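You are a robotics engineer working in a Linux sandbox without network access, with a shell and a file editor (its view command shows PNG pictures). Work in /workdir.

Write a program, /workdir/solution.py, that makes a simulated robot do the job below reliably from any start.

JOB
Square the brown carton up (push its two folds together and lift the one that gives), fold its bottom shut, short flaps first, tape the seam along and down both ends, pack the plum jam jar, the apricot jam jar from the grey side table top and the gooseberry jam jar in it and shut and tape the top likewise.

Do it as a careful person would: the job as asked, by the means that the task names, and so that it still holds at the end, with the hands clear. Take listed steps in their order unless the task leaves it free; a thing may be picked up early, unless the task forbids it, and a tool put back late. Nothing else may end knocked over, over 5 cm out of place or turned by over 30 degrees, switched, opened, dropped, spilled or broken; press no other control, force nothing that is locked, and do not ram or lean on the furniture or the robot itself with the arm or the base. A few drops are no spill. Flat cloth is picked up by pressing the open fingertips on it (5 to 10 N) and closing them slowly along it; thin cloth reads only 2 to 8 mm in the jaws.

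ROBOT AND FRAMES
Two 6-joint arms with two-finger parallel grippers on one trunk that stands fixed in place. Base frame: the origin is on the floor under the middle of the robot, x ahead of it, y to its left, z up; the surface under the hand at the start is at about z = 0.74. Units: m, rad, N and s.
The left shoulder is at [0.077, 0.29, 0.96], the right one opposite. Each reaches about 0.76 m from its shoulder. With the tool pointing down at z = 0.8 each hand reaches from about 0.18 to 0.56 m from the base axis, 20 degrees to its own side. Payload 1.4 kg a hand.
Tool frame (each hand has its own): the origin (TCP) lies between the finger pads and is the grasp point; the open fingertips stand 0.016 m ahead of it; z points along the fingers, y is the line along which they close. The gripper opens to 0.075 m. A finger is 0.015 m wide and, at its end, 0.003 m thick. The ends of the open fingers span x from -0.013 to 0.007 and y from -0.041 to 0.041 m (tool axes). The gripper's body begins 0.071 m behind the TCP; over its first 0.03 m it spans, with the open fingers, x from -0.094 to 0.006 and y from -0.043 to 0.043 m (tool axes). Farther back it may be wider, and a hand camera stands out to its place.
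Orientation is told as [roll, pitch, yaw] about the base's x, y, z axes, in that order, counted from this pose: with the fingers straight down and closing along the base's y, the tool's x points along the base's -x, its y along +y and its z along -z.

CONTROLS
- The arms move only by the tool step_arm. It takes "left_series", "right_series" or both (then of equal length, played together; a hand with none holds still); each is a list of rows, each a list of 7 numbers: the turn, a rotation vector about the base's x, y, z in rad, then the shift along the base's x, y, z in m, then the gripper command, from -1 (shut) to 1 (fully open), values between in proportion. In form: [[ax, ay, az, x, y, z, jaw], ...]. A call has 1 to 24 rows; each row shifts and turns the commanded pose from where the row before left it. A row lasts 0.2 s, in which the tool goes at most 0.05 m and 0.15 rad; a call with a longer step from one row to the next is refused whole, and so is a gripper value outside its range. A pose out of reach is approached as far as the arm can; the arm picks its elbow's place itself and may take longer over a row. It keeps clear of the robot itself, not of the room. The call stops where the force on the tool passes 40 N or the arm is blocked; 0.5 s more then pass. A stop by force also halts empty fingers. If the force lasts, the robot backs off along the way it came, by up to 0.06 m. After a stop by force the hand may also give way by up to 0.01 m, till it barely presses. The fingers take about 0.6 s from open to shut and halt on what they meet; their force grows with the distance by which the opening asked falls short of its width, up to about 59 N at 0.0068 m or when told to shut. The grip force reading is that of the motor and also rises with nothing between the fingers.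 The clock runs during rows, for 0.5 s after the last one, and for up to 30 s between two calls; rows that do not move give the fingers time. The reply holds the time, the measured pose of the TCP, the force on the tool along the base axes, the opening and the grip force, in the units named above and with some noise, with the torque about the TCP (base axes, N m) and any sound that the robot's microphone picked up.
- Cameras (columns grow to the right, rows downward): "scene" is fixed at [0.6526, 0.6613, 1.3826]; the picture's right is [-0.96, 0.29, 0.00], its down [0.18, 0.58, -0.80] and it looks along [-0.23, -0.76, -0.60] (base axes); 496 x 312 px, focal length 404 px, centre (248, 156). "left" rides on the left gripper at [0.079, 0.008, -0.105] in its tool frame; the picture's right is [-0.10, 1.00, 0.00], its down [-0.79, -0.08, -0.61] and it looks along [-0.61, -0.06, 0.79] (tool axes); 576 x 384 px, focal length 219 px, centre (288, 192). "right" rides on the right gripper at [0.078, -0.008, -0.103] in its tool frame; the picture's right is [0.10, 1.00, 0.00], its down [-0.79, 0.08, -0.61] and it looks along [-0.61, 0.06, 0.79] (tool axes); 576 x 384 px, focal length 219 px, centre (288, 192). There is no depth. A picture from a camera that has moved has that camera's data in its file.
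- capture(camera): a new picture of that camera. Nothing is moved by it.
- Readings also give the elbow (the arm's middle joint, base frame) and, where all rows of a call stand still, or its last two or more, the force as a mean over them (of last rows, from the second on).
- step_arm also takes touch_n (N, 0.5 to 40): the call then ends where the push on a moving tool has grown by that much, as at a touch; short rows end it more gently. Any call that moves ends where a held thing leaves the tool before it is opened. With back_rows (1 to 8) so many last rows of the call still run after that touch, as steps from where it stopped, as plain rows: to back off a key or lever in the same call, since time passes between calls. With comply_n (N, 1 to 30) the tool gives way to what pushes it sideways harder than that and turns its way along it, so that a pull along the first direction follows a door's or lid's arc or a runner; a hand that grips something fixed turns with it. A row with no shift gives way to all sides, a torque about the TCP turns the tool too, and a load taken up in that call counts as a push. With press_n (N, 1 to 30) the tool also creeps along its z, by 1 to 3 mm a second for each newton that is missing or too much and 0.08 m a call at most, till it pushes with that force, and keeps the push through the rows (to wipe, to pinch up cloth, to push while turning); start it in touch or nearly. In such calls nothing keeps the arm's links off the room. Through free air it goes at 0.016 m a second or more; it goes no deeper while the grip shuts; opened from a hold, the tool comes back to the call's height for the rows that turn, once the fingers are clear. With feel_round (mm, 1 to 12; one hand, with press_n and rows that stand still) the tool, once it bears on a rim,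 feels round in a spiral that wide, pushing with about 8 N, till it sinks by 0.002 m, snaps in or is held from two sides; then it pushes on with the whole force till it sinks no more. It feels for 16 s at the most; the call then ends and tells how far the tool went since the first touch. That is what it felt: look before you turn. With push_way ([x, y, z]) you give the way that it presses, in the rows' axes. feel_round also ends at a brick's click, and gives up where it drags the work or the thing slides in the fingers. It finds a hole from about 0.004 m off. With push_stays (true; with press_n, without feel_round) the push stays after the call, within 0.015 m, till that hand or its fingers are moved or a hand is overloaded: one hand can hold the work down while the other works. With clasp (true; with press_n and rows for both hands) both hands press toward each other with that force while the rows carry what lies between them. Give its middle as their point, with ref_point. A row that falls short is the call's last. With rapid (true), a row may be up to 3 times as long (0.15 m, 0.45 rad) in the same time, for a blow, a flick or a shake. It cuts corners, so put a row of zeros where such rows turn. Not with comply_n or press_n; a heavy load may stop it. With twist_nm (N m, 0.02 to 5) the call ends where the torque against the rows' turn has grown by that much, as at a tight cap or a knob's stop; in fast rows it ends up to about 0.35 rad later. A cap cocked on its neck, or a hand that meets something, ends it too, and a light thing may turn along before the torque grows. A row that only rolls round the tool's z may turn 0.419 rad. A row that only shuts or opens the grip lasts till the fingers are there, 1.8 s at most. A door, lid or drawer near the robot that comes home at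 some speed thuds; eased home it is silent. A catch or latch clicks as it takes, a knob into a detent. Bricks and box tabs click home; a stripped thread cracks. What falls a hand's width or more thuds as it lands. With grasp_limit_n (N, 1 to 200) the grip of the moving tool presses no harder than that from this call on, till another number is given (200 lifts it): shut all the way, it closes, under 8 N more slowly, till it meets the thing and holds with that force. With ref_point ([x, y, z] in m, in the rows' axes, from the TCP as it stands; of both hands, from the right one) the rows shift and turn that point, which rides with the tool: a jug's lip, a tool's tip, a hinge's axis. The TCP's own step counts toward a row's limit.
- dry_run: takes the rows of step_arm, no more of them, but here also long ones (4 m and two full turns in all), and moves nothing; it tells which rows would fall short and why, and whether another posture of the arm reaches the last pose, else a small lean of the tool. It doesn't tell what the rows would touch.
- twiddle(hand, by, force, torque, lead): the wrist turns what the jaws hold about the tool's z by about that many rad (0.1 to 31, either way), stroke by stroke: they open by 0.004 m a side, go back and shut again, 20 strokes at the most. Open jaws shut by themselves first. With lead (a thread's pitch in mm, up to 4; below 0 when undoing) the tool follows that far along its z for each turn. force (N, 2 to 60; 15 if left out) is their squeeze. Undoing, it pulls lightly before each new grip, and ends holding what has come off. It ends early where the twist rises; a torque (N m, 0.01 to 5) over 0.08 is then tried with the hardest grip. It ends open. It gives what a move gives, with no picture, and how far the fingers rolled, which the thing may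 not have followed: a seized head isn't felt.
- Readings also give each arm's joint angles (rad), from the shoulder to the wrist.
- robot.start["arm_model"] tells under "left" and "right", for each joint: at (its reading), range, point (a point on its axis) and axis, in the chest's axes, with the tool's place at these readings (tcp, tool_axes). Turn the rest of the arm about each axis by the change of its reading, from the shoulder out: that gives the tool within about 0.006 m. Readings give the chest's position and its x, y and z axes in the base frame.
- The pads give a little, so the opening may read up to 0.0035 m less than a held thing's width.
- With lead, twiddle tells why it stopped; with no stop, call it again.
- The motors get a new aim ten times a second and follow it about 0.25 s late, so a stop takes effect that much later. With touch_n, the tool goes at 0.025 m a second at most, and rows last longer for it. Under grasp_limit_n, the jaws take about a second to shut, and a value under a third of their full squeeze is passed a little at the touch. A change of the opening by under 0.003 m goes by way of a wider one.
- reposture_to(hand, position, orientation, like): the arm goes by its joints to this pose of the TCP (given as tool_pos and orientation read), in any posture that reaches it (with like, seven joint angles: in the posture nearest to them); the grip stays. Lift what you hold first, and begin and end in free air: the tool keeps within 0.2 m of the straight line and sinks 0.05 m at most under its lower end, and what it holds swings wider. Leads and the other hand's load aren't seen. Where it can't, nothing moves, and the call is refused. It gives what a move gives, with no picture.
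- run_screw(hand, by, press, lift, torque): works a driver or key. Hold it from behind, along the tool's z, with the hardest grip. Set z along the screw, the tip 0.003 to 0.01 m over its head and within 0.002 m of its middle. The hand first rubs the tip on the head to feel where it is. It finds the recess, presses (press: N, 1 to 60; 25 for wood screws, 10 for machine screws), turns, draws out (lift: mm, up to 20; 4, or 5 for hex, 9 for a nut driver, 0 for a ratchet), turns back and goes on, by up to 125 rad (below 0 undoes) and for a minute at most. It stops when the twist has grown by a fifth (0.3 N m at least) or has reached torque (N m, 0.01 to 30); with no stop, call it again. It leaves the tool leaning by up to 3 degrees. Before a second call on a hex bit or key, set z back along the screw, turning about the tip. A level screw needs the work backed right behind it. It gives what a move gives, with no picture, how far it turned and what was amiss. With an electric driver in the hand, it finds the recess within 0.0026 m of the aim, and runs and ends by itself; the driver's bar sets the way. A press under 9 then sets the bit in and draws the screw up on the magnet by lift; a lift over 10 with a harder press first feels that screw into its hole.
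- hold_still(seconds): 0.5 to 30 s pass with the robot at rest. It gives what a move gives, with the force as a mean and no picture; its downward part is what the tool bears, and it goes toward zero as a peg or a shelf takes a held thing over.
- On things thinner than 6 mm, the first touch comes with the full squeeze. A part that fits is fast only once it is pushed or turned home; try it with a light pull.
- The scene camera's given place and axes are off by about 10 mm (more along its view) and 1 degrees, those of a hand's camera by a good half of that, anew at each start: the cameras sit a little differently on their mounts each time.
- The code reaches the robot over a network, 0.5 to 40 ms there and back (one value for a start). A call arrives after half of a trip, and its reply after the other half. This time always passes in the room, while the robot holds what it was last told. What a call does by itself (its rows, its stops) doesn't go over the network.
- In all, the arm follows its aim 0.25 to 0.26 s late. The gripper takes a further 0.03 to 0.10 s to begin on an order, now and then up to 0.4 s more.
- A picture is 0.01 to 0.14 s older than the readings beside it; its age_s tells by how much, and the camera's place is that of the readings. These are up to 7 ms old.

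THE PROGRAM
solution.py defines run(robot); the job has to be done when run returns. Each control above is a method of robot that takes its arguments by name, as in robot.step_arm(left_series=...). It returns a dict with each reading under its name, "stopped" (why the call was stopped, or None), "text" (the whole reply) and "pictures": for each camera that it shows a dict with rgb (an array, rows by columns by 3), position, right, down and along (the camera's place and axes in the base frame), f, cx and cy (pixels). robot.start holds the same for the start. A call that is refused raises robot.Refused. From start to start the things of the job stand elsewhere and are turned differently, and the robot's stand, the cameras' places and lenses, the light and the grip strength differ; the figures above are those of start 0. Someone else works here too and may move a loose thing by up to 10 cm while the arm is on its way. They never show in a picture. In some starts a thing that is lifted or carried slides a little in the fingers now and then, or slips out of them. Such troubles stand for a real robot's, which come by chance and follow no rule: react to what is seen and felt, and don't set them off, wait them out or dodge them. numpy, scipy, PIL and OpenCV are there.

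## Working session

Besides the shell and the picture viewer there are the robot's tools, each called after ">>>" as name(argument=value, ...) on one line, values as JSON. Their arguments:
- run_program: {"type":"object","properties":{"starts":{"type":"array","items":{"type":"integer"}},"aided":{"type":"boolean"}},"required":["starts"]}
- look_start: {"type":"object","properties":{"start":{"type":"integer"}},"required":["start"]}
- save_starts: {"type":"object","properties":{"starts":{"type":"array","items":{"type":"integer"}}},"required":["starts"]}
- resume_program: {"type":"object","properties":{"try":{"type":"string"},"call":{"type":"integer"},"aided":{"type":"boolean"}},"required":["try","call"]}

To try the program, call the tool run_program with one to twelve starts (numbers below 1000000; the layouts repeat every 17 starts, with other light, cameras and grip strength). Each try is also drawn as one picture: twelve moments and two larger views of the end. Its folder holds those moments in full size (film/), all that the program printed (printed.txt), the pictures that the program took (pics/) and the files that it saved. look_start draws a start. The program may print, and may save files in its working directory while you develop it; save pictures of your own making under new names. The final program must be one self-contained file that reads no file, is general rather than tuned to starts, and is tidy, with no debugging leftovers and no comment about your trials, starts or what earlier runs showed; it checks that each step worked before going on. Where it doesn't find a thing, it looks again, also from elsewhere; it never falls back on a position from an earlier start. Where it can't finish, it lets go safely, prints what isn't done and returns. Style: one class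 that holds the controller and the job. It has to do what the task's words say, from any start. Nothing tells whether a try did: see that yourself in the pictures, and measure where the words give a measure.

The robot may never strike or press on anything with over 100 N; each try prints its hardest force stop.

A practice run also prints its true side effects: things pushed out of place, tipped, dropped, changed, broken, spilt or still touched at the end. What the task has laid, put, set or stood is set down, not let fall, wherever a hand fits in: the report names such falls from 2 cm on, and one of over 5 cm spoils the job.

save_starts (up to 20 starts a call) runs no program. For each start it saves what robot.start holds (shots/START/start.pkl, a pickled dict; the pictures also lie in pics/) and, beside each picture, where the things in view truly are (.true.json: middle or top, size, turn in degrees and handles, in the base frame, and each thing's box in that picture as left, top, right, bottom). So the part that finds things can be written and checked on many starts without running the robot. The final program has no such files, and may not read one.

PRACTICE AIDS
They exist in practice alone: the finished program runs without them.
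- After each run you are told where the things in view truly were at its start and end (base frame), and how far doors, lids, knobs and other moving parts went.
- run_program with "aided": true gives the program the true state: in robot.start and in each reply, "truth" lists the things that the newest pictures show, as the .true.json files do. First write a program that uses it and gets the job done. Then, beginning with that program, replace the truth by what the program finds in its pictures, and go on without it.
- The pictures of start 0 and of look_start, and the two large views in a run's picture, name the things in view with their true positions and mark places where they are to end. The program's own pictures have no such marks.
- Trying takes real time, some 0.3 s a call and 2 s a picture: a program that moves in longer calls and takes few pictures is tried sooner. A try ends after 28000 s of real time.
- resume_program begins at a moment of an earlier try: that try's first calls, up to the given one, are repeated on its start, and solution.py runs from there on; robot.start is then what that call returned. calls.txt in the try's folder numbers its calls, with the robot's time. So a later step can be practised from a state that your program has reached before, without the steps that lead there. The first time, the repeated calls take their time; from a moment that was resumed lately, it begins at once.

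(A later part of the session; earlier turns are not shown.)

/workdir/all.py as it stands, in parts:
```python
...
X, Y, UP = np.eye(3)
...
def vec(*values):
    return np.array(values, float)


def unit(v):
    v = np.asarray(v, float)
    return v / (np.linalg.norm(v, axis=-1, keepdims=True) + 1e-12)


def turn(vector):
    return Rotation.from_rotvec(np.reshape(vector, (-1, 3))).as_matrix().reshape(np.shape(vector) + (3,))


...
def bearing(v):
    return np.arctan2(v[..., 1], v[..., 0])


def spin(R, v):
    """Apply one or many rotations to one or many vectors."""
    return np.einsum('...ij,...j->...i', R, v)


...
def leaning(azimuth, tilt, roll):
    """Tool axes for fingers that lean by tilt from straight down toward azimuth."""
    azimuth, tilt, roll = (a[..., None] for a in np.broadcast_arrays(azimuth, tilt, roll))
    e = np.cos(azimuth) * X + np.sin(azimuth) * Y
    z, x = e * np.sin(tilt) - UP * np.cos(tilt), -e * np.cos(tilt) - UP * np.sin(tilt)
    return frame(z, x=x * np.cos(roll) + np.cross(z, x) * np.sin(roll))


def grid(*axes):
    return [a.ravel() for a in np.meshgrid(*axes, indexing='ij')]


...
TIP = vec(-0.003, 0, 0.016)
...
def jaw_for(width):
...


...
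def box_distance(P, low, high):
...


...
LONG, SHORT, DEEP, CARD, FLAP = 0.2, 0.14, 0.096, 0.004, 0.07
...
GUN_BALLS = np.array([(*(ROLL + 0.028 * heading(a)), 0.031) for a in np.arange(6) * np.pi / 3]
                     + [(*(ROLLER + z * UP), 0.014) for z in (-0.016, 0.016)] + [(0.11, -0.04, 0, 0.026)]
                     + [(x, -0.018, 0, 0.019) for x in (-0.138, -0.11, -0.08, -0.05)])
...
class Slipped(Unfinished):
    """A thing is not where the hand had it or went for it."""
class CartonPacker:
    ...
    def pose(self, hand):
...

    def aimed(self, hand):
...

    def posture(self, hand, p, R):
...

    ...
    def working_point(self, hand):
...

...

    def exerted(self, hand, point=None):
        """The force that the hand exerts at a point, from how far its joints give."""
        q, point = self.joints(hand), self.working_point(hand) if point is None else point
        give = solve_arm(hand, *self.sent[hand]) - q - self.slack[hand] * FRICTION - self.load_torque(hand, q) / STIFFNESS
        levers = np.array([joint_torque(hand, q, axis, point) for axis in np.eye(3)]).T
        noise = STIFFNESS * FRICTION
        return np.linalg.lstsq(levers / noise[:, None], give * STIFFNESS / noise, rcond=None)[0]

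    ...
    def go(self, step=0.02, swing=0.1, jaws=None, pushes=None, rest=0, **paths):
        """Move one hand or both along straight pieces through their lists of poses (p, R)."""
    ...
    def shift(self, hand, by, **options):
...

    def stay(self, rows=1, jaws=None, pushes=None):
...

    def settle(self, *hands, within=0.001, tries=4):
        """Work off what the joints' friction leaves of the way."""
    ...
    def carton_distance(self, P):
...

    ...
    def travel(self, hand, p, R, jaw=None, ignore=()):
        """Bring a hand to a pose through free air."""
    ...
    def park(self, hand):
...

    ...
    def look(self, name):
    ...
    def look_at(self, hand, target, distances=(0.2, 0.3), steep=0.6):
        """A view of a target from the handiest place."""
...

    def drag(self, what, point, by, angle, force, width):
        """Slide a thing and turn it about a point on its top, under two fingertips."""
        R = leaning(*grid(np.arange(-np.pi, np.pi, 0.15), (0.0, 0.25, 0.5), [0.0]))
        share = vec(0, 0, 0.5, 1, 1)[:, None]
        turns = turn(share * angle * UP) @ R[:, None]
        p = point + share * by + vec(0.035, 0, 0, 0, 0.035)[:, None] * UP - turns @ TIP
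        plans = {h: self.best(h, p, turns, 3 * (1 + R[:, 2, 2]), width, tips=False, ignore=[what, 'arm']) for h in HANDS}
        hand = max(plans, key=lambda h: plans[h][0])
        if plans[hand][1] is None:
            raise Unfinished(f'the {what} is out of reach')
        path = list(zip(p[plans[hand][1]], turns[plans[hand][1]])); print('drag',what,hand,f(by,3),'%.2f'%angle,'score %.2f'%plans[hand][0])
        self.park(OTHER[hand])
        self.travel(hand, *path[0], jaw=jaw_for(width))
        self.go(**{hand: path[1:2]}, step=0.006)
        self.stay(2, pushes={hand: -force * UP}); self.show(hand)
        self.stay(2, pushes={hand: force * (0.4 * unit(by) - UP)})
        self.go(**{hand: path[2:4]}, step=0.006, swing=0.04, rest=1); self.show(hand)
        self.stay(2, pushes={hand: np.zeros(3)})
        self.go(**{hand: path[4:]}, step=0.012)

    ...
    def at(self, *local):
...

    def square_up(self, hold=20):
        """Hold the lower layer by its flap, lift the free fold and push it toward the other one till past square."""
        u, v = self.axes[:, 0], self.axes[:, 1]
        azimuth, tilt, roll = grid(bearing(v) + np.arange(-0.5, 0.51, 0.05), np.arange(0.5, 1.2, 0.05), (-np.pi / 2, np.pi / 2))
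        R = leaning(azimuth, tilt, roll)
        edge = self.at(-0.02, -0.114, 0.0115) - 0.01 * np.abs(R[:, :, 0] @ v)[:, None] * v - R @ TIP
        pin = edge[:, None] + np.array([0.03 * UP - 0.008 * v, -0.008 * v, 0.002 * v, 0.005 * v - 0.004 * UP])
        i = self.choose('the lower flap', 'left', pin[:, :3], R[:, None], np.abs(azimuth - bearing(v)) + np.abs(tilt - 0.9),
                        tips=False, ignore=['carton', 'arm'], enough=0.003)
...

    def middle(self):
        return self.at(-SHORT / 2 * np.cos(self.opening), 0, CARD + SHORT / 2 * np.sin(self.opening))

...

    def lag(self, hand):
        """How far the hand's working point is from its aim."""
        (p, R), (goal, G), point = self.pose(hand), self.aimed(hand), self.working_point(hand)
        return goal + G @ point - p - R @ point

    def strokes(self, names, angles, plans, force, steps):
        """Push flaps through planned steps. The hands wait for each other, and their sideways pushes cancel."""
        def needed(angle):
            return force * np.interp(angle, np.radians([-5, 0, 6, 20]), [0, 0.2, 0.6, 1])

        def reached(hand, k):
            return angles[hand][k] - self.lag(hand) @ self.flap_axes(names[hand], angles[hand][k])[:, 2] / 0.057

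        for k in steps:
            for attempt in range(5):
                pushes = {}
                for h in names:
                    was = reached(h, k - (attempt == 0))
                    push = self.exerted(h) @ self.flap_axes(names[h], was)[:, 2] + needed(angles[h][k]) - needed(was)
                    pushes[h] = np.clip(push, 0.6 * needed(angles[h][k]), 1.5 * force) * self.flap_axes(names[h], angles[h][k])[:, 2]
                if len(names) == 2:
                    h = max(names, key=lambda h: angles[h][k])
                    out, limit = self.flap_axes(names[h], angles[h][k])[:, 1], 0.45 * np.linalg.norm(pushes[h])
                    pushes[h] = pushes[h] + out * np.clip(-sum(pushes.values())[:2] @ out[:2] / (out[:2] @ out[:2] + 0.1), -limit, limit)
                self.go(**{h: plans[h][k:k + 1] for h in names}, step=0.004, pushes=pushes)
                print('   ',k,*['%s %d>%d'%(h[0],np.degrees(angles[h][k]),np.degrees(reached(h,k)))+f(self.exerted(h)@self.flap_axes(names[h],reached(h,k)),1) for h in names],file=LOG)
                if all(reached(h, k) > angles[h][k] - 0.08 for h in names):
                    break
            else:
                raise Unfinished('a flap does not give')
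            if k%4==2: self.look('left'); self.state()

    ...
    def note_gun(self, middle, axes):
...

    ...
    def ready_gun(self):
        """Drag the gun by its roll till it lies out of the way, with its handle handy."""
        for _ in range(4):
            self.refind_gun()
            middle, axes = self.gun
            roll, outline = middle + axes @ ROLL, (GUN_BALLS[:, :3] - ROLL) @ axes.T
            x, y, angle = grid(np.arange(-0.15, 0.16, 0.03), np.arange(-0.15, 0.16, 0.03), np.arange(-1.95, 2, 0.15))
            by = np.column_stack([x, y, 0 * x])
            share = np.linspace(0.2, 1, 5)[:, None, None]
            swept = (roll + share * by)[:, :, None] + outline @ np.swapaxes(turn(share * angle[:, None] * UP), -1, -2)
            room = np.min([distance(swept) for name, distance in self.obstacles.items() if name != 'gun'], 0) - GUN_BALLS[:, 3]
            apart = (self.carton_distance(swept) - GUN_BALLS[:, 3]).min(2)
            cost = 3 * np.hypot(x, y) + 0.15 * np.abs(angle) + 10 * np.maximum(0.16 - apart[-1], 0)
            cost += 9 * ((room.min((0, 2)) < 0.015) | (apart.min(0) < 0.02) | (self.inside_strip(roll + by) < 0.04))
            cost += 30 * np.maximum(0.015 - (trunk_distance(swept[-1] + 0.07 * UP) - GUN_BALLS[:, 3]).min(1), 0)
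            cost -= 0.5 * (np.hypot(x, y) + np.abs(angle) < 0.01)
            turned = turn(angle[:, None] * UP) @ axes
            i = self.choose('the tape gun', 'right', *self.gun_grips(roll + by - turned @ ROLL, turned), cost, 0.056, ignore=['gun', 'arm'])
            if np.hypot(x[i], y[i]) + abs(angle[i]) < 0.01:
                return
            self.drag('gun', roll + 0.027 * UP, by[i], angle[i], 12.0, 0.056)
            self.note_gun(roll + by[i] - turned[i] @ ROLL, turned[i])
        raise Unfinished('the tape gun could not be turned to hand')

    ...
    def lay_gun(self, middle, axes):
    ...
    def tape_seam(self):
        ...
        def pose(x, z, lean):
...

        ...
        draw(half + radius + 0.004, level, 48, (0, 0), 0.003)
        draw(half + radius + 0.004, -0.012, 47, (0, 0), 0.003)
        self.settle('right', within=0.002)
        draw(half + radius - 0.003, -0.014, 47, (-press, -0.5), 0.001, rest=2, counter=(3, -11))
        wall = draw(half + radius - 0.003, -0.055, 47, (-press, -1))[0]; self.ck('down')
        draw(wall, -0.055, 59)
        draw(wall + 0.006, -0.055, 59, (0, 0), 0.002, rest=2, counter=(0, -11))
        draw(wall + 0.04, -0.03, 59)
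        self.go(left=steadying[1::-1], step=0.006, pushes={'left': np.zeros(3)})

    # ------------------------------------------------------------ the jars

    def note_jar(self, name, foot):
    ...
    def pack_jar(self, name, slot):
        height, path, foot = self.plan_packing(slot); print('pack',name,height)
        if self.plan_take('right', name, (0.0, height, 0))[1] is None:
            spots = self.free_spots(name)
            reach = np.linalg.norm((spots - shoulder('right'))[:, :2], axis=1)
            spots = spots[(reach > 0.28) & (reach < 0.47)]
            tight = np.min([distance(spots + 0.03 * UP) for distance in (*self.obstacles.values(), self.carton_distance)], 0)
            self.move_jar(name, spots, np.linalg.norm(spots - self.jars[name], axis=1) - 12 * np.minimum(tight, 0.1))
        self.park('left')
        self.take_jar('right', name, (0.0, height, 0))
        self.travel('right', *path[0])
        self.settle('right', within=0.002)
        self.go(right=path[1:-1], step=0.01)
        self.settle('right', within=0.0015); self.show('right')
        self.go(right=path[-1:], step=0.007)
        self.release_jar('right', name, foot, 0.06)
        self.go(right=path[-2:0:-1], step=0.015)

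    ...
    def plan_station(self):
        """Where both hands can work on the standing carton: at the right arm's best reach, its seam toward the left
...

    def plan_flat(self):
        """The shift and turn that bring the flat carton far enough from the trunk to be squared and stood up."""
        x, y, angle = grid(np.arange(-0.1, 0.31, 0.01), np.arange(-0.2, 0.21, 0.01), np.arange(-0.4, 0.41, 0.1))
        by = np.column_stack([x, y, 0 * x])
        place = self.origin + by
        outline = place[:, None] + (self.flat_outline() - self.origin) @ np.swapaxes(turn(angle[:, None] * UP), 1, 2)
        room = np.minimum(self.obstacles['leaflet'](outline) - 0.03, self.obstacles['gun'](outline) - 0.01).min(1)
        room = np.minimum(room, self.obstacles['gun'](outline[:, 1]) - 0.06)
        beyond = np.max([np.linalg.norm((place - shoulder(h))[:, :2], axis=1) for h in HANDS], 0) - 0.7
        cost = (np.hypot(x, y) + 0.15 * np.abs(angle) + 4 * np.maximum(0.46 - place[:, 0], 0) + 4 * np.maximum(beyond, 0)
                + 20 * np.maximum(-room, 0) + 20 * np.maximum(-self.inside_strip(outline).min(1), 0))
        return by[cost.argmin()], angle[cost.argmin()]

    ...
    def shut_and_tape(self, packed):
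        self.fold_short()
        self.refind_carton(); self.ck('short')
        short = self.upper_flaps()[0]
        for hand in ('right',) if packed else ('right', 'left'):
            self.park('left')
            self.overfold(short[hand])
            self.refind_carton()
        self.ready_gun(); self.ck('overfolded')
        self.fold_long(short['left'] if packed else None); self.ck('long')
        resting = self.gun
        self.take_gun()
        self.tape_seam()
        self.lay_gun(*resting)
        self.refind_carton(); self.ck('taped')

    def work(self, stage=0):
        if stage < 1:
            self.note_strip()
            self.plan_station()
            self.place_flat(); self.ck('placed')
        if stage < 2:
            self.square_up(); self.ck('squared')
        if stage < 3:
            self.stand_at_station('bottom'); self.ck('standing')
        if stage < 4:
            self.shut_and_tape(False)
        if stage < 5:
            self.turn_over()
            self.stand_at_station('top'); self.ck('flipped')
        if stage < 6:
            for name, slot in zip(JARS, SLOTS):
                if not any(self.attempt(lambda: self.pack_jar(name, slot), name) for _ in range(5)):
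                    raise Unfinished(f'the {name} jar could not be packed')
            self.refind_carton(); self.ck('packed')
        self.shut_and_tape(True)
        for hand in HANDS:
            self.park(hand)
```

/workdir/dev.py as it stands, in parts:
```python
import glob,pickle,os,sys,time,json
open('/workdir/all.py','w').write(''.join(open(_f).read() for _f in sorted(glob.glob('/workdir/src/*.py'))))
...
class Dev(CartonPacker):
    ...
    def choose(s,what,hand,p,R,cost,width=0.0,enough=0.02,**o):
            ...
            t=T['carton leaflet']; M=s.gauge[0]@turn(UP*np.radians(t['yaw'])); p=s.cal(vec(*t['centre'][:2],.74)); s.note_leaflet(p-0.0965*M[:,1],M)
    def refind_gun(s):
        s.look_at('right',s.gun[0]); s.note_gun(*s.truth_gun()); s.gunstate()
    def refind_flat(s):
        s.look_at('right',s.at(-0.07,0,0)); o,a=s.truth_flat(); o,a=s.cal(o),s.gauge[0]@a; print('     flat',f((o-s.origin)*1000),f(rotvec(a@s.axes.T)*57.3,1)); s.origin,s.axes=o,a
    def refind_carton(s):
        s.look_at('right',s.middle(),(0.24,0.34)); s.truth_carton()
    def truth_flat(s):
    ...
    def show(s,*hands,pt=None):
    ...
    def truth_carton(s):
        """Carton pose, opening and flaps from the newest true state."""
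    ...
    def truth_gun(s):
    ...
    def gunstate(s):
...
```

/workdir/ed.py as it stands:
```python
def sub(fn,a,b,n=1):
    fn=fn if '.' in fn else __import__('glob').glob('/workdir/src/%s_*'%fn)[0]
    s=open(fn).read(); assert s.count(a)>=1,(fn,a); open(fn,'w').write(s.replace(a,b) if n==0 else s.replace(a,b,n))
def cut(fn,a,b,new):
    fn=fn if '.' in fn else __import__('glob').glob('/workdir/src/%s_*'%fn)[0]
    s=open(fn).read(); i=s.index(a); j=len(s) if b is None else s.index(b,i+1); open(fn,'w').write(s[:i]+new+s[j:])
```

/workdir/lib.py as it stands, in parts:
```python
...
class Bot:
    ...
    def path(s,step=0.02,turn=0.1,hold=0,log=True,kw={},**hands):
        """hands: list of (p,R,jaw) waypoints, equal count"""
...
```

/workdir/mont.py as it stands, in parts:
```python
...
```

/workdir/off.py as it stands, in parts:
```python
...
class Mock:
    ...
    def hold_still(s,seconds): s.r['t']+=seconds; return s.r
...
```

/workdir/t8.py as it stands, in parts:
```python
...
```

```bash
cd /workdir; cp -r src bak/src_0040; cat > e1.py <<'EOF'
from ed import *
cut('d','    def square_up','    def middle','''    def feel(self, hand, p, R, point):
        """Press lightly on what lies at a pose. Returns how much higher it is than thought."""
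        self.go(**{hand: [(p + 0.005 * UP, R)]}, step=0.008)
        self.go(**{hand: [(p - 0.001 * UP, R)]}, step=0.002, pushes={hand: -3 * UP}, rest=1)
        high = -self.lag(hand, point)[2] - 0.001
        self.go(**{hand: [(p + (high + 0.005) * UP, R)]}, step=0.003, pushes={hand: np.zeros(3)}); print('feel',hand,'%.1f'%(high*1000))
        return np.clip(high, -0.006, 0.008)

    def pin_lower_layer(self, pin):
        """Set the left fingertips on the narrow strip of the lower flap that the upper one leaves bare."""
        (edge, R), v = pin, self.axes[:, 1]
        self.travel('left', edge + 0.012 * v + 0.03 * UP, R, jaw=-1.0)
        if self.opening > 0.3:
            self.go(left=[(edge + 0.006 * v - 0.004 * UP, R)], step=0.005)
            self.stay(3, pushes={'left': -6 * UP})
            return
        edge = edge + self.feel('left', edge + 0.012 * v, R, TIP) * UP
        for _ in range(3):
            self.go(left=[(edge - 0.009 * v + 0.006 * UP, R), (edge - 0.009 * v, R)], step=0.006, pushes={'left': np.zeros(3)})
            self.settle('left', within=0.0007, tries=3)
            self.go(left=[(edge + 0.002 * v, R), (edge + 0.004 * v - 0.003 * UP, R)], step=0.002)
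            self.stay(3, pushes={'left': -6 * UP}); self.show('left')
            sunk = 0.003 + self.lag('left')[2]
            if 0.002 < sunk < 0.0062:
                return
            self.shift('left', 0.008 * UP, step=0.004, pushes={'left': np.zeros(3)})
            edge = edge + (0.003 * v if sunk > 0.004 else -0.002 * v - 0.001 * UP)
        raise Slipped('the lower flap could not be held')

    def square_up(self):
        """Hold the lower layer by its flap, lift the free fold and push it toward the other one till past square."""
        u, v = self.axes[:, 0], self.axes[:, 1]
        azimuth, tilt, roll = grid(bearing(v) + np.arange(-0.5, 0.51, 0.05), np.arange(0.5, 1.2, 0.05), (-np.pi / 2, np.pi / 2))
        R = leaning(azimuth, tilt, roll)
        edge = self.at(-0.02, -0.114, 0.0103) - 0.01 * np.abs(R[:, :, 0] @ v)[:, None] * v - R @ TIP
        i = self.choose('the lower flap', 'left', edge[:, None] + np.array([0.03 * UP + 0.012 * v, -0.009 * v, 0.012 * v]), R[:, None],
                        np.abs(azimuth - bearing(v)) + np.abs(tilt - 0.9), tips=False, ignore=['carton', 'arm'], enough=0.003)
        pin = edge[i], R[i]; print('pin',azimuth[i]-bearing(v),tilt[i])

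        angles = np.radians([6, 12, 20, 30, 45, 60, 75, 90, 105, 120, 135])
        radii = np.interp(angles, np.radians([20, 60]), [0.135, 0.122])
        arc = np.stack([-LONG / 2 - radii * np.cos(angles) - CARD * np.sin(angles), 0 * angles,
                        CARD + radii * np.sin(angles) - CARD * np.cos(angles)], 1)
        arc = np.vstack([(-0.252, 0, 0.035), (-0.252, 0, 0.001), (-0.236, 0, 0.004), arc])
        azimuth, tilt, roll, across = grid(bearing(u) + np.arange(-0.6, 0.61, 0.1), np.arange(0.3, 1.0, 0.05),
                                           (-np.pi / 2, np.pi / 2), np.arange(-0.035, 0.036, 0.01))
        R = leaning(azimuth, tilt, roll)
        tip = TIP - np.sign(R[:, 2, 1, None]) * Y * 0.0315
        offset = across[:, None] * v - 0.01 * np.abs(R[:, :, 0] @ u)[:, None] * u - spin(R, tip)
        hook = self.origin + arc @ self.axes.T + offset[:, None]
        cost = 0.5 * np.abs(azimuth - bearing(u)) + np.abs(tilt - 0.7) + 5 * np.abs(across + 0.02)
        i = self.choose('the free fold', 'right', hook, R[:, None], cost, width=0.06, tips=False, ignore=['carton'], enough=0.025,
                        other=self.posture('left', *pin))
        hook, R, tip = hook[i], R[i], tip[i]; show=lambda:self.show('right',pt=tip); print('hook',azimuth[i]-bearing(u),tilt[i],across[i])
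        self.travel('right', hook[0], R, jaw=0.6)
        hook = [(p, R) for p in hook + self.feel('right', hook[1], R, tip) * UP]
        self.go(right=[(hook[1][0] + 0.003 * UP, R)], step=0.002)
        self.settle('right', tries=2); show()
        self.pin_lower_layer(pin)
        self.go(right=hook[2:3], step=0.003)
        self.stay(3, pushes={'right': 3 * u}); show()
        self.go(right=hook[3:5], step=0.004); show()
        self.go(right=hook[5:8], step=0.006, pushes={'right': 1.5 * u}); show()
        self.go(right=hook[8:], step=0.01, pushes={'right': 1.5 * (u - UP)}); show(); self.show('left')
        self.robot.hold_still(seconds=20)
        self.go(right=hook[-2:9:-1], step=0.015, pushes={'right': np.zeros(3)})
        self.shift('right', -0.04 * u + 0.02 * UP)
        self.shift('left', -0.03 * v + 0.02 * UP, step=0.008, pushes={'left': np.zeros(3)})
        self.opening = np.pi / 2

''')
cut('e','    def lag(','    def strokes','')
sub('c','''    def exerted(''','''    def lag(self, hand, point=None):
        """How far a point of the hand is from its aim."""
        (p, R), (goal, G), point = self.pose(hand), self.aimed(hand), self.working_point(hand) if point is None else point
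        return goal + G @ point - p - R @ point

    def exerted(''')
sub('f','''            apart = (self.carton_distance(swept) - GUN_BALLS[:, 3]).min(2)
            cost = 3 * np.hypot(x, y) + 0.15 * np.abs(angle) + 10 * np.maximum(0.16 - apart[-1], 0)
''','''            apart = (self.carton_distance(swept) - GUN_BALLS[:, 3]).min(2)
            cost = 3 * np.hypot(x, y) + 0.15 * np.abs(angle) + 10 * np.maximum(0.06 - apart[-1], 0)
            cost += 10 * np.maximum(0.16 - (self.off_station(swept[-1]) - GUN_BALLS[:, 3]).min(1), 0)
''')
sub('h','''    def plan_flat(''','''    def off_station(self, P):
        """Level distance from the place of the standing carton."""
        half = vec(LONG, SHORT) / 2
        return box_distance(((P - self.station[0]) @ turn(self.station[1] * UP))[..., :2], -half, half)

    def plan_flat(''')
sub('k','''            self.plan_station()
''','''            self.plan_station()
            self.ready_gun()
''')
sub('k','''        self.lay_gun(*resting)
''','''        self.park('left')
        self.lay_gun(*resting)
''')
sub('dev.py','''    def refind_gun(s):
        s.look_at('right',s.gun[0]); s.note_gun(*s.truth_gun()); s.gunstate()
    def refind_flat(s):
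        s.look_at('right',s.at(-0.07,0,0)); o,a''','''    def look(s,name):
        v=super().look(name); st=[x.name for x in traceback.extract_stack()[-5:-1]]
        pickle.dump(dict(view={k:x for k,x in v.items() if k not in('warm','grey')},T=s.robot.T,seen=s.robot.seen,gauge=s.gauge,stack=st,
             state={k:getattr(s,k,None) for k in ('origin','axes','opening','flaps','gun','jars','errors','mount','aim','leaflet','held','jaw')}),open('view_%04d.pkl'%s.robot.n,'wb'))
        return v
    def refind_gun(s):
        s.look_at('right',s.gun[0]); s.note_gun(*s.truth_gun()); s.gunstate()
    def refind_flat(s):
        s.look_at('right',s.at(-0.07,0,0)); o,a''')
sub('dev.py','import glob,','import traceback,glob,')
sub('dev.py',"s.look_at('right',s.middle(),(0.24,0.34)); s.truth_carton()","s.look_at('right',s.middle(),(0.27,0.38)); s.look_at('left',s.middle(),(0.27,0.38)); s.truth_carton()")
EOF
python3 e1.py; timeout 500 python3 t8.py -v 2 6 15 0
```

```text
== 2 done cpu 21 robot 769
   drag gun right (0.090,-0.030,0.000) 1.05 score 1.53
   move plum left 0.0 (0.383,0.275,0.740) (0.434,0.345,0.740) 3.69
   drag carton left (-0.006,0.000,0.000) 0.30 score 1.60
   carry right 0.22 back (0.450,-2.467,0.000,0.300,0.015)
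   tip left -0.3 (-0.51,-0.73,-0.45) (-0.19,0.61,-0.77)
   move plum left 0.0 (0.434,0.345,0.740) (0.279,0.106,0.740) 4.11
   move apricot left 0.4 (0.593,0.385,0.740) (0.307,0.083,0.740) 3.86
   move gooseberry left 0.0 (0.340,0.402,0.740) (0.279,0.106,0.740) 4.10
== 6 FAIL Unfinished('the right arm finds no free way') work shut_and_tape lay_gun travel cpu 25 robot 409
   drag gun right (0.000,0.000,0.000) 0.45 score 1.60
   move apricot left 0.9 (0.605,-0.090,0.740) (0.685,0.054,0.740) 3.19
   move gooseberry left 0.7 (0.486,-0.129,0.740) (0.612,0.122,0.740) 2.83
   move plum left 0.0 (0.366,-0.002,0.740) (0.502,0.225,0.740) 3.15
   drag carton right (0.200,0.120,0.000) -0.00 score 1.60
   carry left 0.84 back (0.300,1.520,0.400,0.250,0.015)
      no route right (0.242,0.121,1.052) (1.43,0.06,2.30,-0.81,2.23,-0.54) {'trunk': 1, 'carton': 31}
      no route right (0.067,-0.546,0.813) (-1.72,0.11,2.42,0.60,1.57,1.67) {'leaflet': 36}
== 15 done cpu 31 robot 852
   drag gun right (0.030,-0.060,0.000) 0.75 score 1.60
   move gooseberry right 0.9 (0.627,-0.140,0.740) (0.637,0.050,0.740) 2.93
   move plum left 0.9 (0.575,-0.079,0.740) (0.567,0.120,0.740) 3.08
   move apricot left 0.7 (0.416,0.033,0.741) (0.655,0.138,0.740) 2.65
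   drag carton right (0.030,0.000,0.000) -0.00 score 1.60
   carry left 1.04 back (0.150,1.638,0.400,0.350,0.015)
   tip left -0.3 (-0.51,-0.73,-0.45) (-0.19,0.61,-0.77)
   move plum left 0.7 (0.567,0.120,0.740) (0.337,-0.251,0.740) 3.72
   move apricot left 0.7 (0.655,0.138,0.740) (0.337,-0.251,0.740) 3.66
   move gooseberry left 0.7 (0.637,0.050,0.740) (0.337,-0.251,0.740) 3.73
== 0 done cpu 25 robot 823
   drag gun right (0.000,-0.030,0.000) 0.90 score 1.60
   move gooseberry right 0.9 (0.657,-0.061,0.740) (0.668,0.001,0.740) 3.40
   move apricot left 0.7 (0.568,0.063,0.740) (0.580,0.089,0.740) 3.65
   drag carton right (0.040,0.000,0.000) -0.00 score 1.60
   carry left 0.95 back (0.150,1.529,0.400,0.490,0.015)
   tip left -0.3 (-0.48,-0.69,-0.54) (-0.14,0.67,-0.73)
   move plum left 0.9 (0.693,0.174,0.740) (0.350,-0.282,0.740) 3.56
   move apricot left 0.9 (0.580,0.089,0.740) (0.350,-0.282,0.740) 3.69
   move gooseberry left 0.9 (0.668,0.001,0.740) (0.368,-0.300,0.740) 3.64
```

```bash
cd /workdir; cat > e1.py <<'EOF'
from ed import *
sub('f','''        self.go(left=steadying[1::-1], step=0.006, pushes={'left': np.zeros(3)})
''','''        self.go(left=steadying[1::-1], step=0.006, pushes={'left': np.zeros(3)})
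        self.park('left')
        self.go(right=[pose(wall + 0.035, 0.05, 59), pose(0.0, 0.06, 65)], step=0.012, swing=0.05)
''')
sub('k','''        self.park('left')
        self.lay_gun(*resting)
''','''        self.lay_gun(*resting)
''')
EOF
python3 e1.py; timeout 500 python3 t8.py 6 15
```

```text
== 6 done cpu 39 robot 869
== 15 done cpu 34 robot 853
```

>>> run_program(starts=[0,3], aided=true)

```text
start 0: the program crashed; ended at 189 s after 104 calls; force stops 0; side effects: none; picture: runs/068_start0/film.png
truly, at the start (base frame, m): brown carton middle [0.425, -0.12, 0.742], turned -135.0 degrees; plum jam jar middle [0.693, 0.174, 0.771], turned -81.0 degrees; brown carton inside top [0.395, -0.09, 0.813], turned -135.0 degrees; apricot jam jar middle [0.568, 0.063, 0.771], turned 64.0 degrees; gooseberry jam jar middle [0.657, -0.061, 0.771], turned 150.0 degrees; brown carton back bottom flap middle [0.267, -0.159, 0.751], turned to 0.0 degrees (shut 90.0, open 0.0); brown carton back wall middle [0.326, -0.218, 0.751], turned to 178.0 degrees (shut 90.0, open 0.0); brown carton front bottom flap middle [0.366, -0.06, 0.742], turned to 0.0 degrees (shut 90.0, open 0.0); brown carton left bottom flap middle [0.39, -0.042, 0.748], turned to 0.0 degrees (shut 90.0, open 0.0); brown carton left wall middle [0.446, -0.099, 0.748], turned to 2.0 degrees (shut 90.0, open 0.0); brown carton back top flap middle [0.385, -0.278, 0.751], turned to 0.0 degrees (shut 90.0, open 0.0); brown carton front top flap middle [0.484, -0.179, 0.742], turned to 0.0 degrees (shut 90.0, open 0.0); brown carton left top flap middle [0.503, -0.155, 0.748], turned to 0.0 degrees (shut 90.0, open 0.0); red tape gun middle [0.247, -0.416, 0.769], turned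 -40.0 degrees; carton leaflet middle [0.632, -0.392, 0.873], turned -135.0 degrees
truly, at the end (base frame, m): brown carton middle [0.425, -0.12, 0.742], turned -135.0 degrees; plum jam jar middle [0.693, 0.174, 0.771], turned -81.0 degrees; brown carton inside top [0.395, -0.09, 0.813], turned -135.0 degrees; apricot jam jar middle [0.568, 0.063, 0.771], turned 64.0 degrees; gooseberry jam jar middle [0.657, -0.061, 0.771], turned 150.0 degrees; red tape gun middle [0.247, -0.464, 0.769], turned -23.0 degrees; brown carton back top flap middle [0.385, -0.278, 0.751], turned to 0.0 degrees (shut 90.0, open 0.0); brown carton back wall middle [0.326, -0.218, 0.751], turned to 178.0 degrees (shut 90.0, open 0.0); brown carton back bottom flap middle [0.267, -0.159, 0.751], turned to 0.0 degrees (shut 90.0, open 0.0); carton leaflet middle [0.632, -0.392, 0.873], turned -135.0 degrees; brown carton front top flap middle [0.484, -0.179, 0.742], turned to 0.0 degrees (shut 90.0, open 0.0); brown carton left top flap middle [0.503, -0.155, 0.748], turned to 0.0 degrees (shut 90.0, open 0.0); brown carton left wall middle [0.446, -0.099, 0.748], turned to 2.0 degrees (shut 90.0, open 0.0); dish cloth middle [0.664, 0.565, 0.915], its own corners [[0.625, 0.57, 0.901], [0.625, 0.496, 0.903], [0.766, 0.521, 0.901], [0.633, 0.691, 0.901]], 39% lying open; brown carton front bottom flap middle [0.366, -0.06, 0.742], turned to 0.0 degrees (shut 90.0, open 0.0)
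truly, parts that move: brown carton back bottom flap turns from 90 (shut) to 0 (open) degrees: 0 at the start, 0 to 0 on the way, 0 at the end; brown carton back wall turns from 90 (shut) to 0 (open) degrees: 178 at the start, 178 to 178 on the way, 178 at the end; brown carton front bottom flap turns from 90 (shut) to 0 (open) degrees: 0 at the start, 0 to 0 on the way, 0 at the end; brown carton left bottom flap turns from 90 (shut) to 0 (open) degrees: 0 at the start, 0 to 0 on the way, 0 at the end; brown carton left wall turns from 90 (shut) to 0 (open) degrees: 2 at the start, 2 to 2 on the way, 2 at the end; brown carton back top flap turns from 90 (shut) to 0 (open) degrees: 0 at the start, 0 to 0 on the way, 0 at the end; brown carton front top flap turns from 90 (shut) to 0 (open) degrees: 0 at the start, 0 to 0 on the way, 0 at the end; brown carton left top flap turns from 90 (shut) to 0 (open) degrees: 0 at the start, 0 to 0 on the way, 0 at the end
calib (107,110,111,86,79,115,123,120,145,124,123,117,116,120,77,119) time 108 11 shift (-2.6,9.0,0.0) (0,0,13)
left (-24,4,12,31,-23,-75,6,-1,0,1,6,-2,1,0,1,-5,1,1,2,-3,-3,2,-9)
right (4,-12,29,-42,-46,3,5,-3,-14,-4,-8,-6,1,1,10,16,-1,-1,4,-3,-14,0,-4)
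CK calibrated call 58
station 29.000000000000004 (0.427,-0.096,0.740) inside 0.022 room 0.082
     gun (247,-416,769) -40.0 0 [[0.164, -0.369, 0.769]] 
drag gun right (0.000,-0.030,0.000) 0.90 score 1.60
[66] |r tip(-326.1,117.6,55.3) e(-1.0,-0.5,-0.7) r0 F(0.0,-0.1,-11.2) w55.8
[69] |r tip(-348.1,144.7,55.1) e(-1.4,5.7,-0.9) r1 F(-3.0,2.9,-13.0) w55.9
     gun (244,-464,769) -25.0 0 [[0.151, -0.441, 0.769]] 
drag gun right (0.000,0.000,0.000) 0.60 score 1.60
[78] |r tip(-353.5,145.4,55.2) e(-0.8,-0.7,-0.8) r0 F(0.0,0.0,-11.6) w55.8
[80] |r tip(-363.6,152.0,55.7) e(-10.9,5.9,-0.3) r3 F(2.0,-0.2,-13.9) w55.8
     gun (246,-464,769) -24.0 0 [[0.153, -0.442, 0.769]] 
drag gun right (0.000,0.000,0.000) 0.60 score 1.60
[89] |r tip(-351.7,148.0,55.1) e(-0.9,0.8,-0.9) r0 F(0.2,0.0,-12.1) w55.8
[91] |r tip(-352.4,151.7,55.1) e(-1.6,4.5,-0.9) r1 F(0.3,-0.3,-12.5) w55.9
     gun (246,-463,769) -23.0 0 [[0.154, -0.442, 0.769]] 
drag gun right (0.000,0.000,0.000) 0.60 score 1.60
[100] |r tip(-350.9,146.5,55.0) e(-1.4,0.4,-1.0) r1 F(0.4,0.0,-12.2) w55.8
[102] |r tip(-353.9,152.0,55.3) e(-4.4,5.9,-0.7) r2 F(1.0,-0.4,-12.6) w55.9
Traceback (most recent call last):
  File "solution.py", line 4, in run
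    s=Dev(robot); s.begin(); s.truth_obstacles(); s.ck('calibrated'); s.work()
                                                                      ~~~~~~^^
  File "/workdir/all.py", line 1533, in work
    self.ready_gun()
    ~~~~~~~~~~~~~~^^
  File "/workdir/all.py", line 1188, in ready_gun
    raise Unfinished('the tape gun could not be turned to hand')
dev.Unfinished: the tape gun could not be turned to hand

start 3: the program crashed; ended at 180 s after 100 calls; force stops 0; side effects: none; picture: runs/068_start3/film.png
truly, at the start (base frame, m): brown carton middle [0.428, -0.301, 0.742], turned -135.0 degrees; plum jam jar middle [0.672, -0.165, 0.771], turned -136.0 degrees; brown carton inside top [0.398, -0.271, 0.813], turned -135.0 degrees; apricot jam jar middle [0.735, -0.262, 0.771], turned -2.0 degrees; gooseberry jam jar middle [0.721, -0.091, 0.771], turned 157.0 degrees; brown carton back bottom flap middle [0.27, -0.34, 0.751], turned to 0.0 degrees (shut 90.0, open 0.0); brown carton back wall middle [0.329, -0.399, 0.751], turned to 178.0 degrees (shut 90.0, open 0.0); brown carton right bottom flap middle [0.251, -0.364, 0.744], turned to -0.0 degrees (shut 90.0, open 0.0); brown carton front bottom flap middle [0.369, -0.241, 0.742], turned to 0.0 degrees (shut 90.0, open 0.0); brown carton back top flap middle [0.388, -0.459, 0.751], turned to 0.0 degrees (shut 90.0, open 0.0); brown carton left bottom flap middle [0.393, -0.223, 0.748], turned to 0.0 degrees (shut 90.0, open 0.0); brown carton left wall middle [0.449, -0.279, 0.748], turned to 2.0 degrees (shut 90.0, open 0.0); brown carton front top flap middle [0.487, -0.36, 0.742], turned to 0.0 degrees (shut 90.0, open 0.0); brown carton left top flap middle [0.506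, -0.336, 0.748], turned to 0.0 degrees (shut 90.0, open 0.0); red tape gun middle [0.237, -0.617, 0.769], turned -39.0 degrees; carton leaflet middle [0.597, -0.568, 0.873], turned -135.0 degrees
truly, at the end (base frame, m): brown carton middle [0.428, -0.301, 0.742], turned -135.0 degrees; plum jam jar middle [0.672, -0.165, 0.771], turned -136.0 degrees; brown carton inside top [0.398, -0.271, 0.813], turned -135.0 degrees; apricot jam jar middle [0.735, -0.262, 0.771], turned -2.0 degrees; gooseberry jam jar middle [0.721, -0.091, 0.771], turned 157.0 degrees; red tape gun middle [0.217, -0.619, 0.769], turned -29.0 degrees; brown carton back top flap middle [0.388, -0.459, 0.751], turned to 0.0 degrees (shut 90.0, open 0.0); brown carton back wall middle [0.329, -0.399, 0.751], turned to 178.0 degrees (shut 90.0, open 0.0); brown carton right bottom flap middle [0.251, -0.364, 0.744], turned to -0.0 degrees (shut 90.0, open 0.0); brown carton back bottom flap middle [0.27, -0.34, 0.751], turned to 0.0 degrees (shut 90.0, open 0.0); carton leaflet middle [0.597, -0.568, 0.873], turned -135.0 degrees; brown carton front top flap middle [0.487, -0.36, 0.742], turned to 0.0 degrees (shut 90.0, open 0.0); brown carton left top flap middle [0.506, -0.336, 0.748], turned to 0.0 degrees (shut 90.0, open 0.0); brown carton left wall middle [0.449, -0.279, 0.748], turned to 2.0 degrees (shut 90.0, open 0.0); brown carton front bottom flap middle [0.369, -0.241, 0.742], turned to 0.0 degrees (shut 90.0, open 0.0); brown carton left bottom flap middle [0.393, -0.223, 0.748], turned to 0.0 degrees (shut 90.0, open 0.0)
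truly, parts that move: brown carton back bottom flap turns from 90 (shut) to 0 (open) degrees: 0 at the start, 0 to 0 on the way, 0 at the end; brown carton back wall turns from 90 (shut) to 0 (open) degrees: 178 at the start, 178 to 178 on the way, 178 at the end; brown carton right bottom flap turns from 90 (shut) to 0 (open) degrees: -0 at the start, -0 to -0 on the way, -0 at the end; brown carton front bottom flap turns from 90 (shut) to 0 (open) degrees: 0 at the start, 0 to 0 on the way, 0 at the end; brown carton back top flap turns from 90 (shut) to 0 (open) degrees: 0 at the start, 0 to 0 on the way, 0 at the end; brown carton left bottom flap turns from 90 (shut) to 0 (open) degrees: 0 at the start, 0 to 0 on the way, 0 at the end; brown carton left wall turns from 90 (shut) to 0 (open) degrees: 2 at the start, 2 to 2 on the way, 2 at the end; brown carton front top flap turns from 90 (shut) to 0 (open) degrees: 0 at the start, 0 to 0 on the way, 0 at the end
calib (98,102,106,75,120,93,151,92,93,121,112,124,113,119,121,54) time 96 15 shift (12.5,11.9,0.0) (0,0,28)
left (-18,18,-11,9,21,13,-1,3,-8,3,6,-4,0,3,7,5,1,1,-1,-8,-20,1,-5)
right (25,8,9,-67,-20,30,-4,5,12,-8,-4,-1,0,-1,7,10,-2,-2,4,-3,-5,2,-7)
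CK calibrated call 55
station 14.999999999999998 (0.466,-0.191,0.740) inside -0.020 room 0.094
     gun (237,-617,769) -39.0 0 [[0.153, -0.571, 0.769]] 
drag gun right (-0.030,0.000,0.000) 0.75 score 1.60
[63] |r tip(-349.2,121.7,53.4) e(-1.3,-1.2,-2.5) r0 F(-0.1,-0.3,-10.5) w55.8
[65] |r tip(-375.5,102.0,54.0) e(-7.0,0.9,-2.0) r2 F(-2.5,-3.6,-11.8) w56.3
     gun (217,-619,769) -29.0 0 [[0.127, -0.588, 0.769]] 
drag gun right (0.000,0.000,0.000) 0.60 score 1.60
[74] |r tip(-357.2,106.4,53.6) e(0.5,-1.5,-2.4) r0 F(-0.1,-0.1,-10.9) w55.8
[76] |r tip(-355.2,108.2,53.7) e(2.5,0.4,-2.3) r0 F(-0.4,-0.2,-10.9) w56.0
     gun (217,-619,769) -29.0 0 [[0.127, -0.588, 0.769]] 
drag gun right (0.000,0.000,0.000) 0.60 score 1.60
[85] |r tip(-356.1,106.2,53.7) e(1.6,-1.6,-2.3) r0 F(-0.3,-0.2,-10.7) w55.8
[87] |r tip(-357.7,109.0,53.7) e(0.0,1.2,-2.3) r1 F(-0.1,-0.2,-10.8) w56.0
     gun (217,-619,769) -29.0 0 [[0.127, -0.589, 0.769]] 
drag gun right (0.000,0.000,0.000) 0.60 score 1.60
[96] |r tip(-357.1,106.2,53.3) e(0.5,-1.6,-2.7) r0 F(-0.1,-0.1,-10.7) w55.8
[98] |r tip(-355.4,109.1,53.8) e(2.3,1.3,-2.1) r0 F(-0.4,-0.2,-11.1) w56.0
Traceback (most recent call last):
  File "solution.py", line 4, in run
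    s=Dev(robot); s.begin(); s.truth_obstacles(); s.ck('calibrated'); s.work()
                                                                      ~~~~~~^^
  File "/workdir/all.py", line 1533, in work
    self.ready_gun()
    ~~~~~~~~~~~~~~^^
  File "/workdir/all.py", line 1188, in ready_gun
    raise Unfinished('the tape gun could not be turned to hand')
dev.Unfinished: the tape gun could not be turned to hand
```

```bash
cd /workdir; ls -la --time-style=full-iso runs/068_start0/pics/*.png | awk '{print $7,$9}' | sed -n '1p;4p;$p'; ls -la --time-style=full-iso runs/068_start3/pics/*.png | awk '{print $7,$9}'| sed -n '1p;4p;$p'; ls runs/068_start0/pics/*.png | tail -5;  ls runs/068_start3/pics/*.png | tail -5; ls -la --time-style=full-iso runs/068_start*/view_*.pkl | awk '{print $7,$9}' | sed -n '1p;20p;21p;$p'; python3 mont.py 2 1.2 $(ls runs/068_start0/pics/*.png | tail -4 | head -2) $(ls runs/068_start3/pics/*.png | tail -4 | head -2)
```

```text
00:00:00.000000000 runs/068_start0/pics/000_left.png
00:00:00.000000000 runs/068_start0/pics/005_right.png
00:00:00.000000000 runs/068_start0/pics/118_right.png
00:00:00.000000000 runs/068_start3/pics/000_left.png
00:00:00.000000000 runs/068_start3/pics/005_right.png
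00:00:00.000000000 runs/068_start3/pics/112_right.png
runs/068_start0/pics/069_left.png
runs/068_start0/pics/077_right.png
runs/068_start0/pics/092_right.png
runs/068_start0/pics/105_right.png
runs/068_start0/pics/118_right.png
runs/068_start3/pics/065_left.png
runs/068_start3/pics/072_right.png
runs/068_start3/pics/086_right.png
runs/068_start3/pics/099_right.png
runs/068_start3/pics/112_right.png
00:40:57.250193193 runs/068_start0/view_0004.pkl
00:44:04.126357927 runs/068_start0/view_0096.pkl
00:40:56.769817143 runs/068_start3/view_0004.pkl
00:43:52.000651325 runs/068_start3/view_0092.pkl
```

View /workdir/v/m.png

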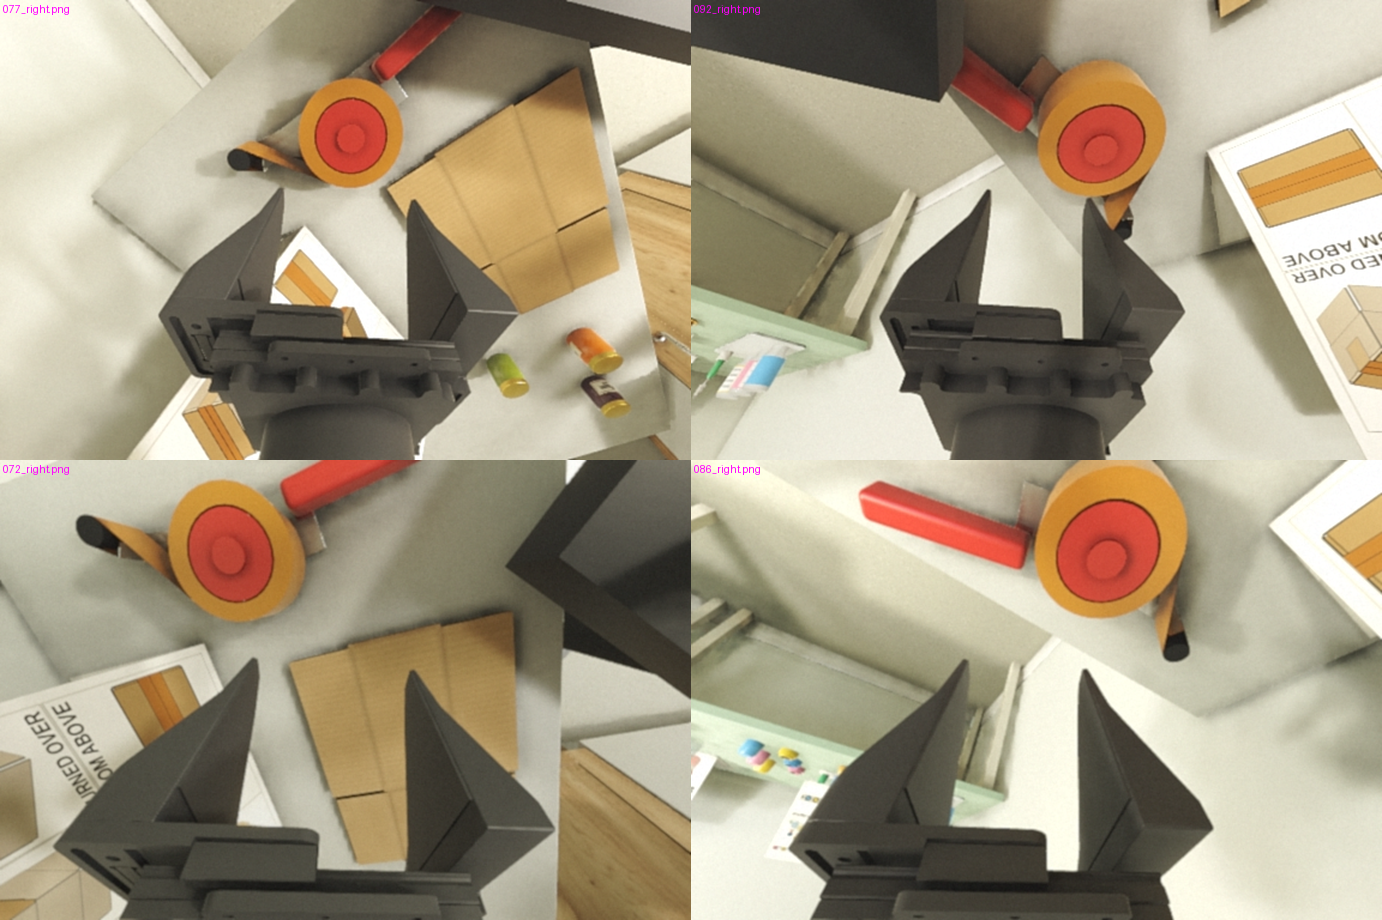

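```bash
cd /workdir; cat > e1.py <<'EOF'
from ed import *
sub('c','''    def drag(self, what, point, by, angle, force, width):
        """Slide a thing and turn it about a point on its top, under two fingertips."""
        R = leaning(*grid(np.arange(-np.pi, np.pi, 0.15), (0.0, 0.25, 0.5), [0.0]))''','''    def drag(self, what, point, by, angle, force, width, pinch=False):
        """Slide a thing and turn it about a point on its top, under two fingertips, which may pinch a knob there."""
        R = leaning(*grid(np.arange(-np.pi, np.pi, 0.15), [0.0] if pinch else (0.0, 0.25, 0.5), [0.0]))''')
sub('c','''        self.stay(2, pushes={hand: force * (0.4 * unit(by) - UP)})
''','''        self.stay(6 if pinch else 2, jaws={hand: -1.0} if pinch else None, pushes={hand: force * (0.4 * unit(by) - UP)}); self.show(hand)
''')
sub('c','''        self.stay(2, pushes={hand: np.zeros(3)})
        self.go(**{hand: path[4:]}''','''        self.stay(4 if pinch else 2, jaws={hand: jaw_for(width)}, pushes={hand: np.zeros(3)})
        self.go(**{hand: path[4:]}''')
sub('f',"self.drag('gun', roll + 0.027 * UP, by[i], angle[i], 12.0, 0.056)","self.drag('gun', roll + 0.025 * UP, by[i], angle[i], 4.0, 0.05, pinch=True)")
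EOF
python3 e1.py; cat > solution.py <<'EOF'
import sys; sys.path.insert(0,'/workdir')
from dev import *
def run(robot):
    s=Dev(robot,'068_start0',58); s.work()
EOF
```

```text
(no output)
```

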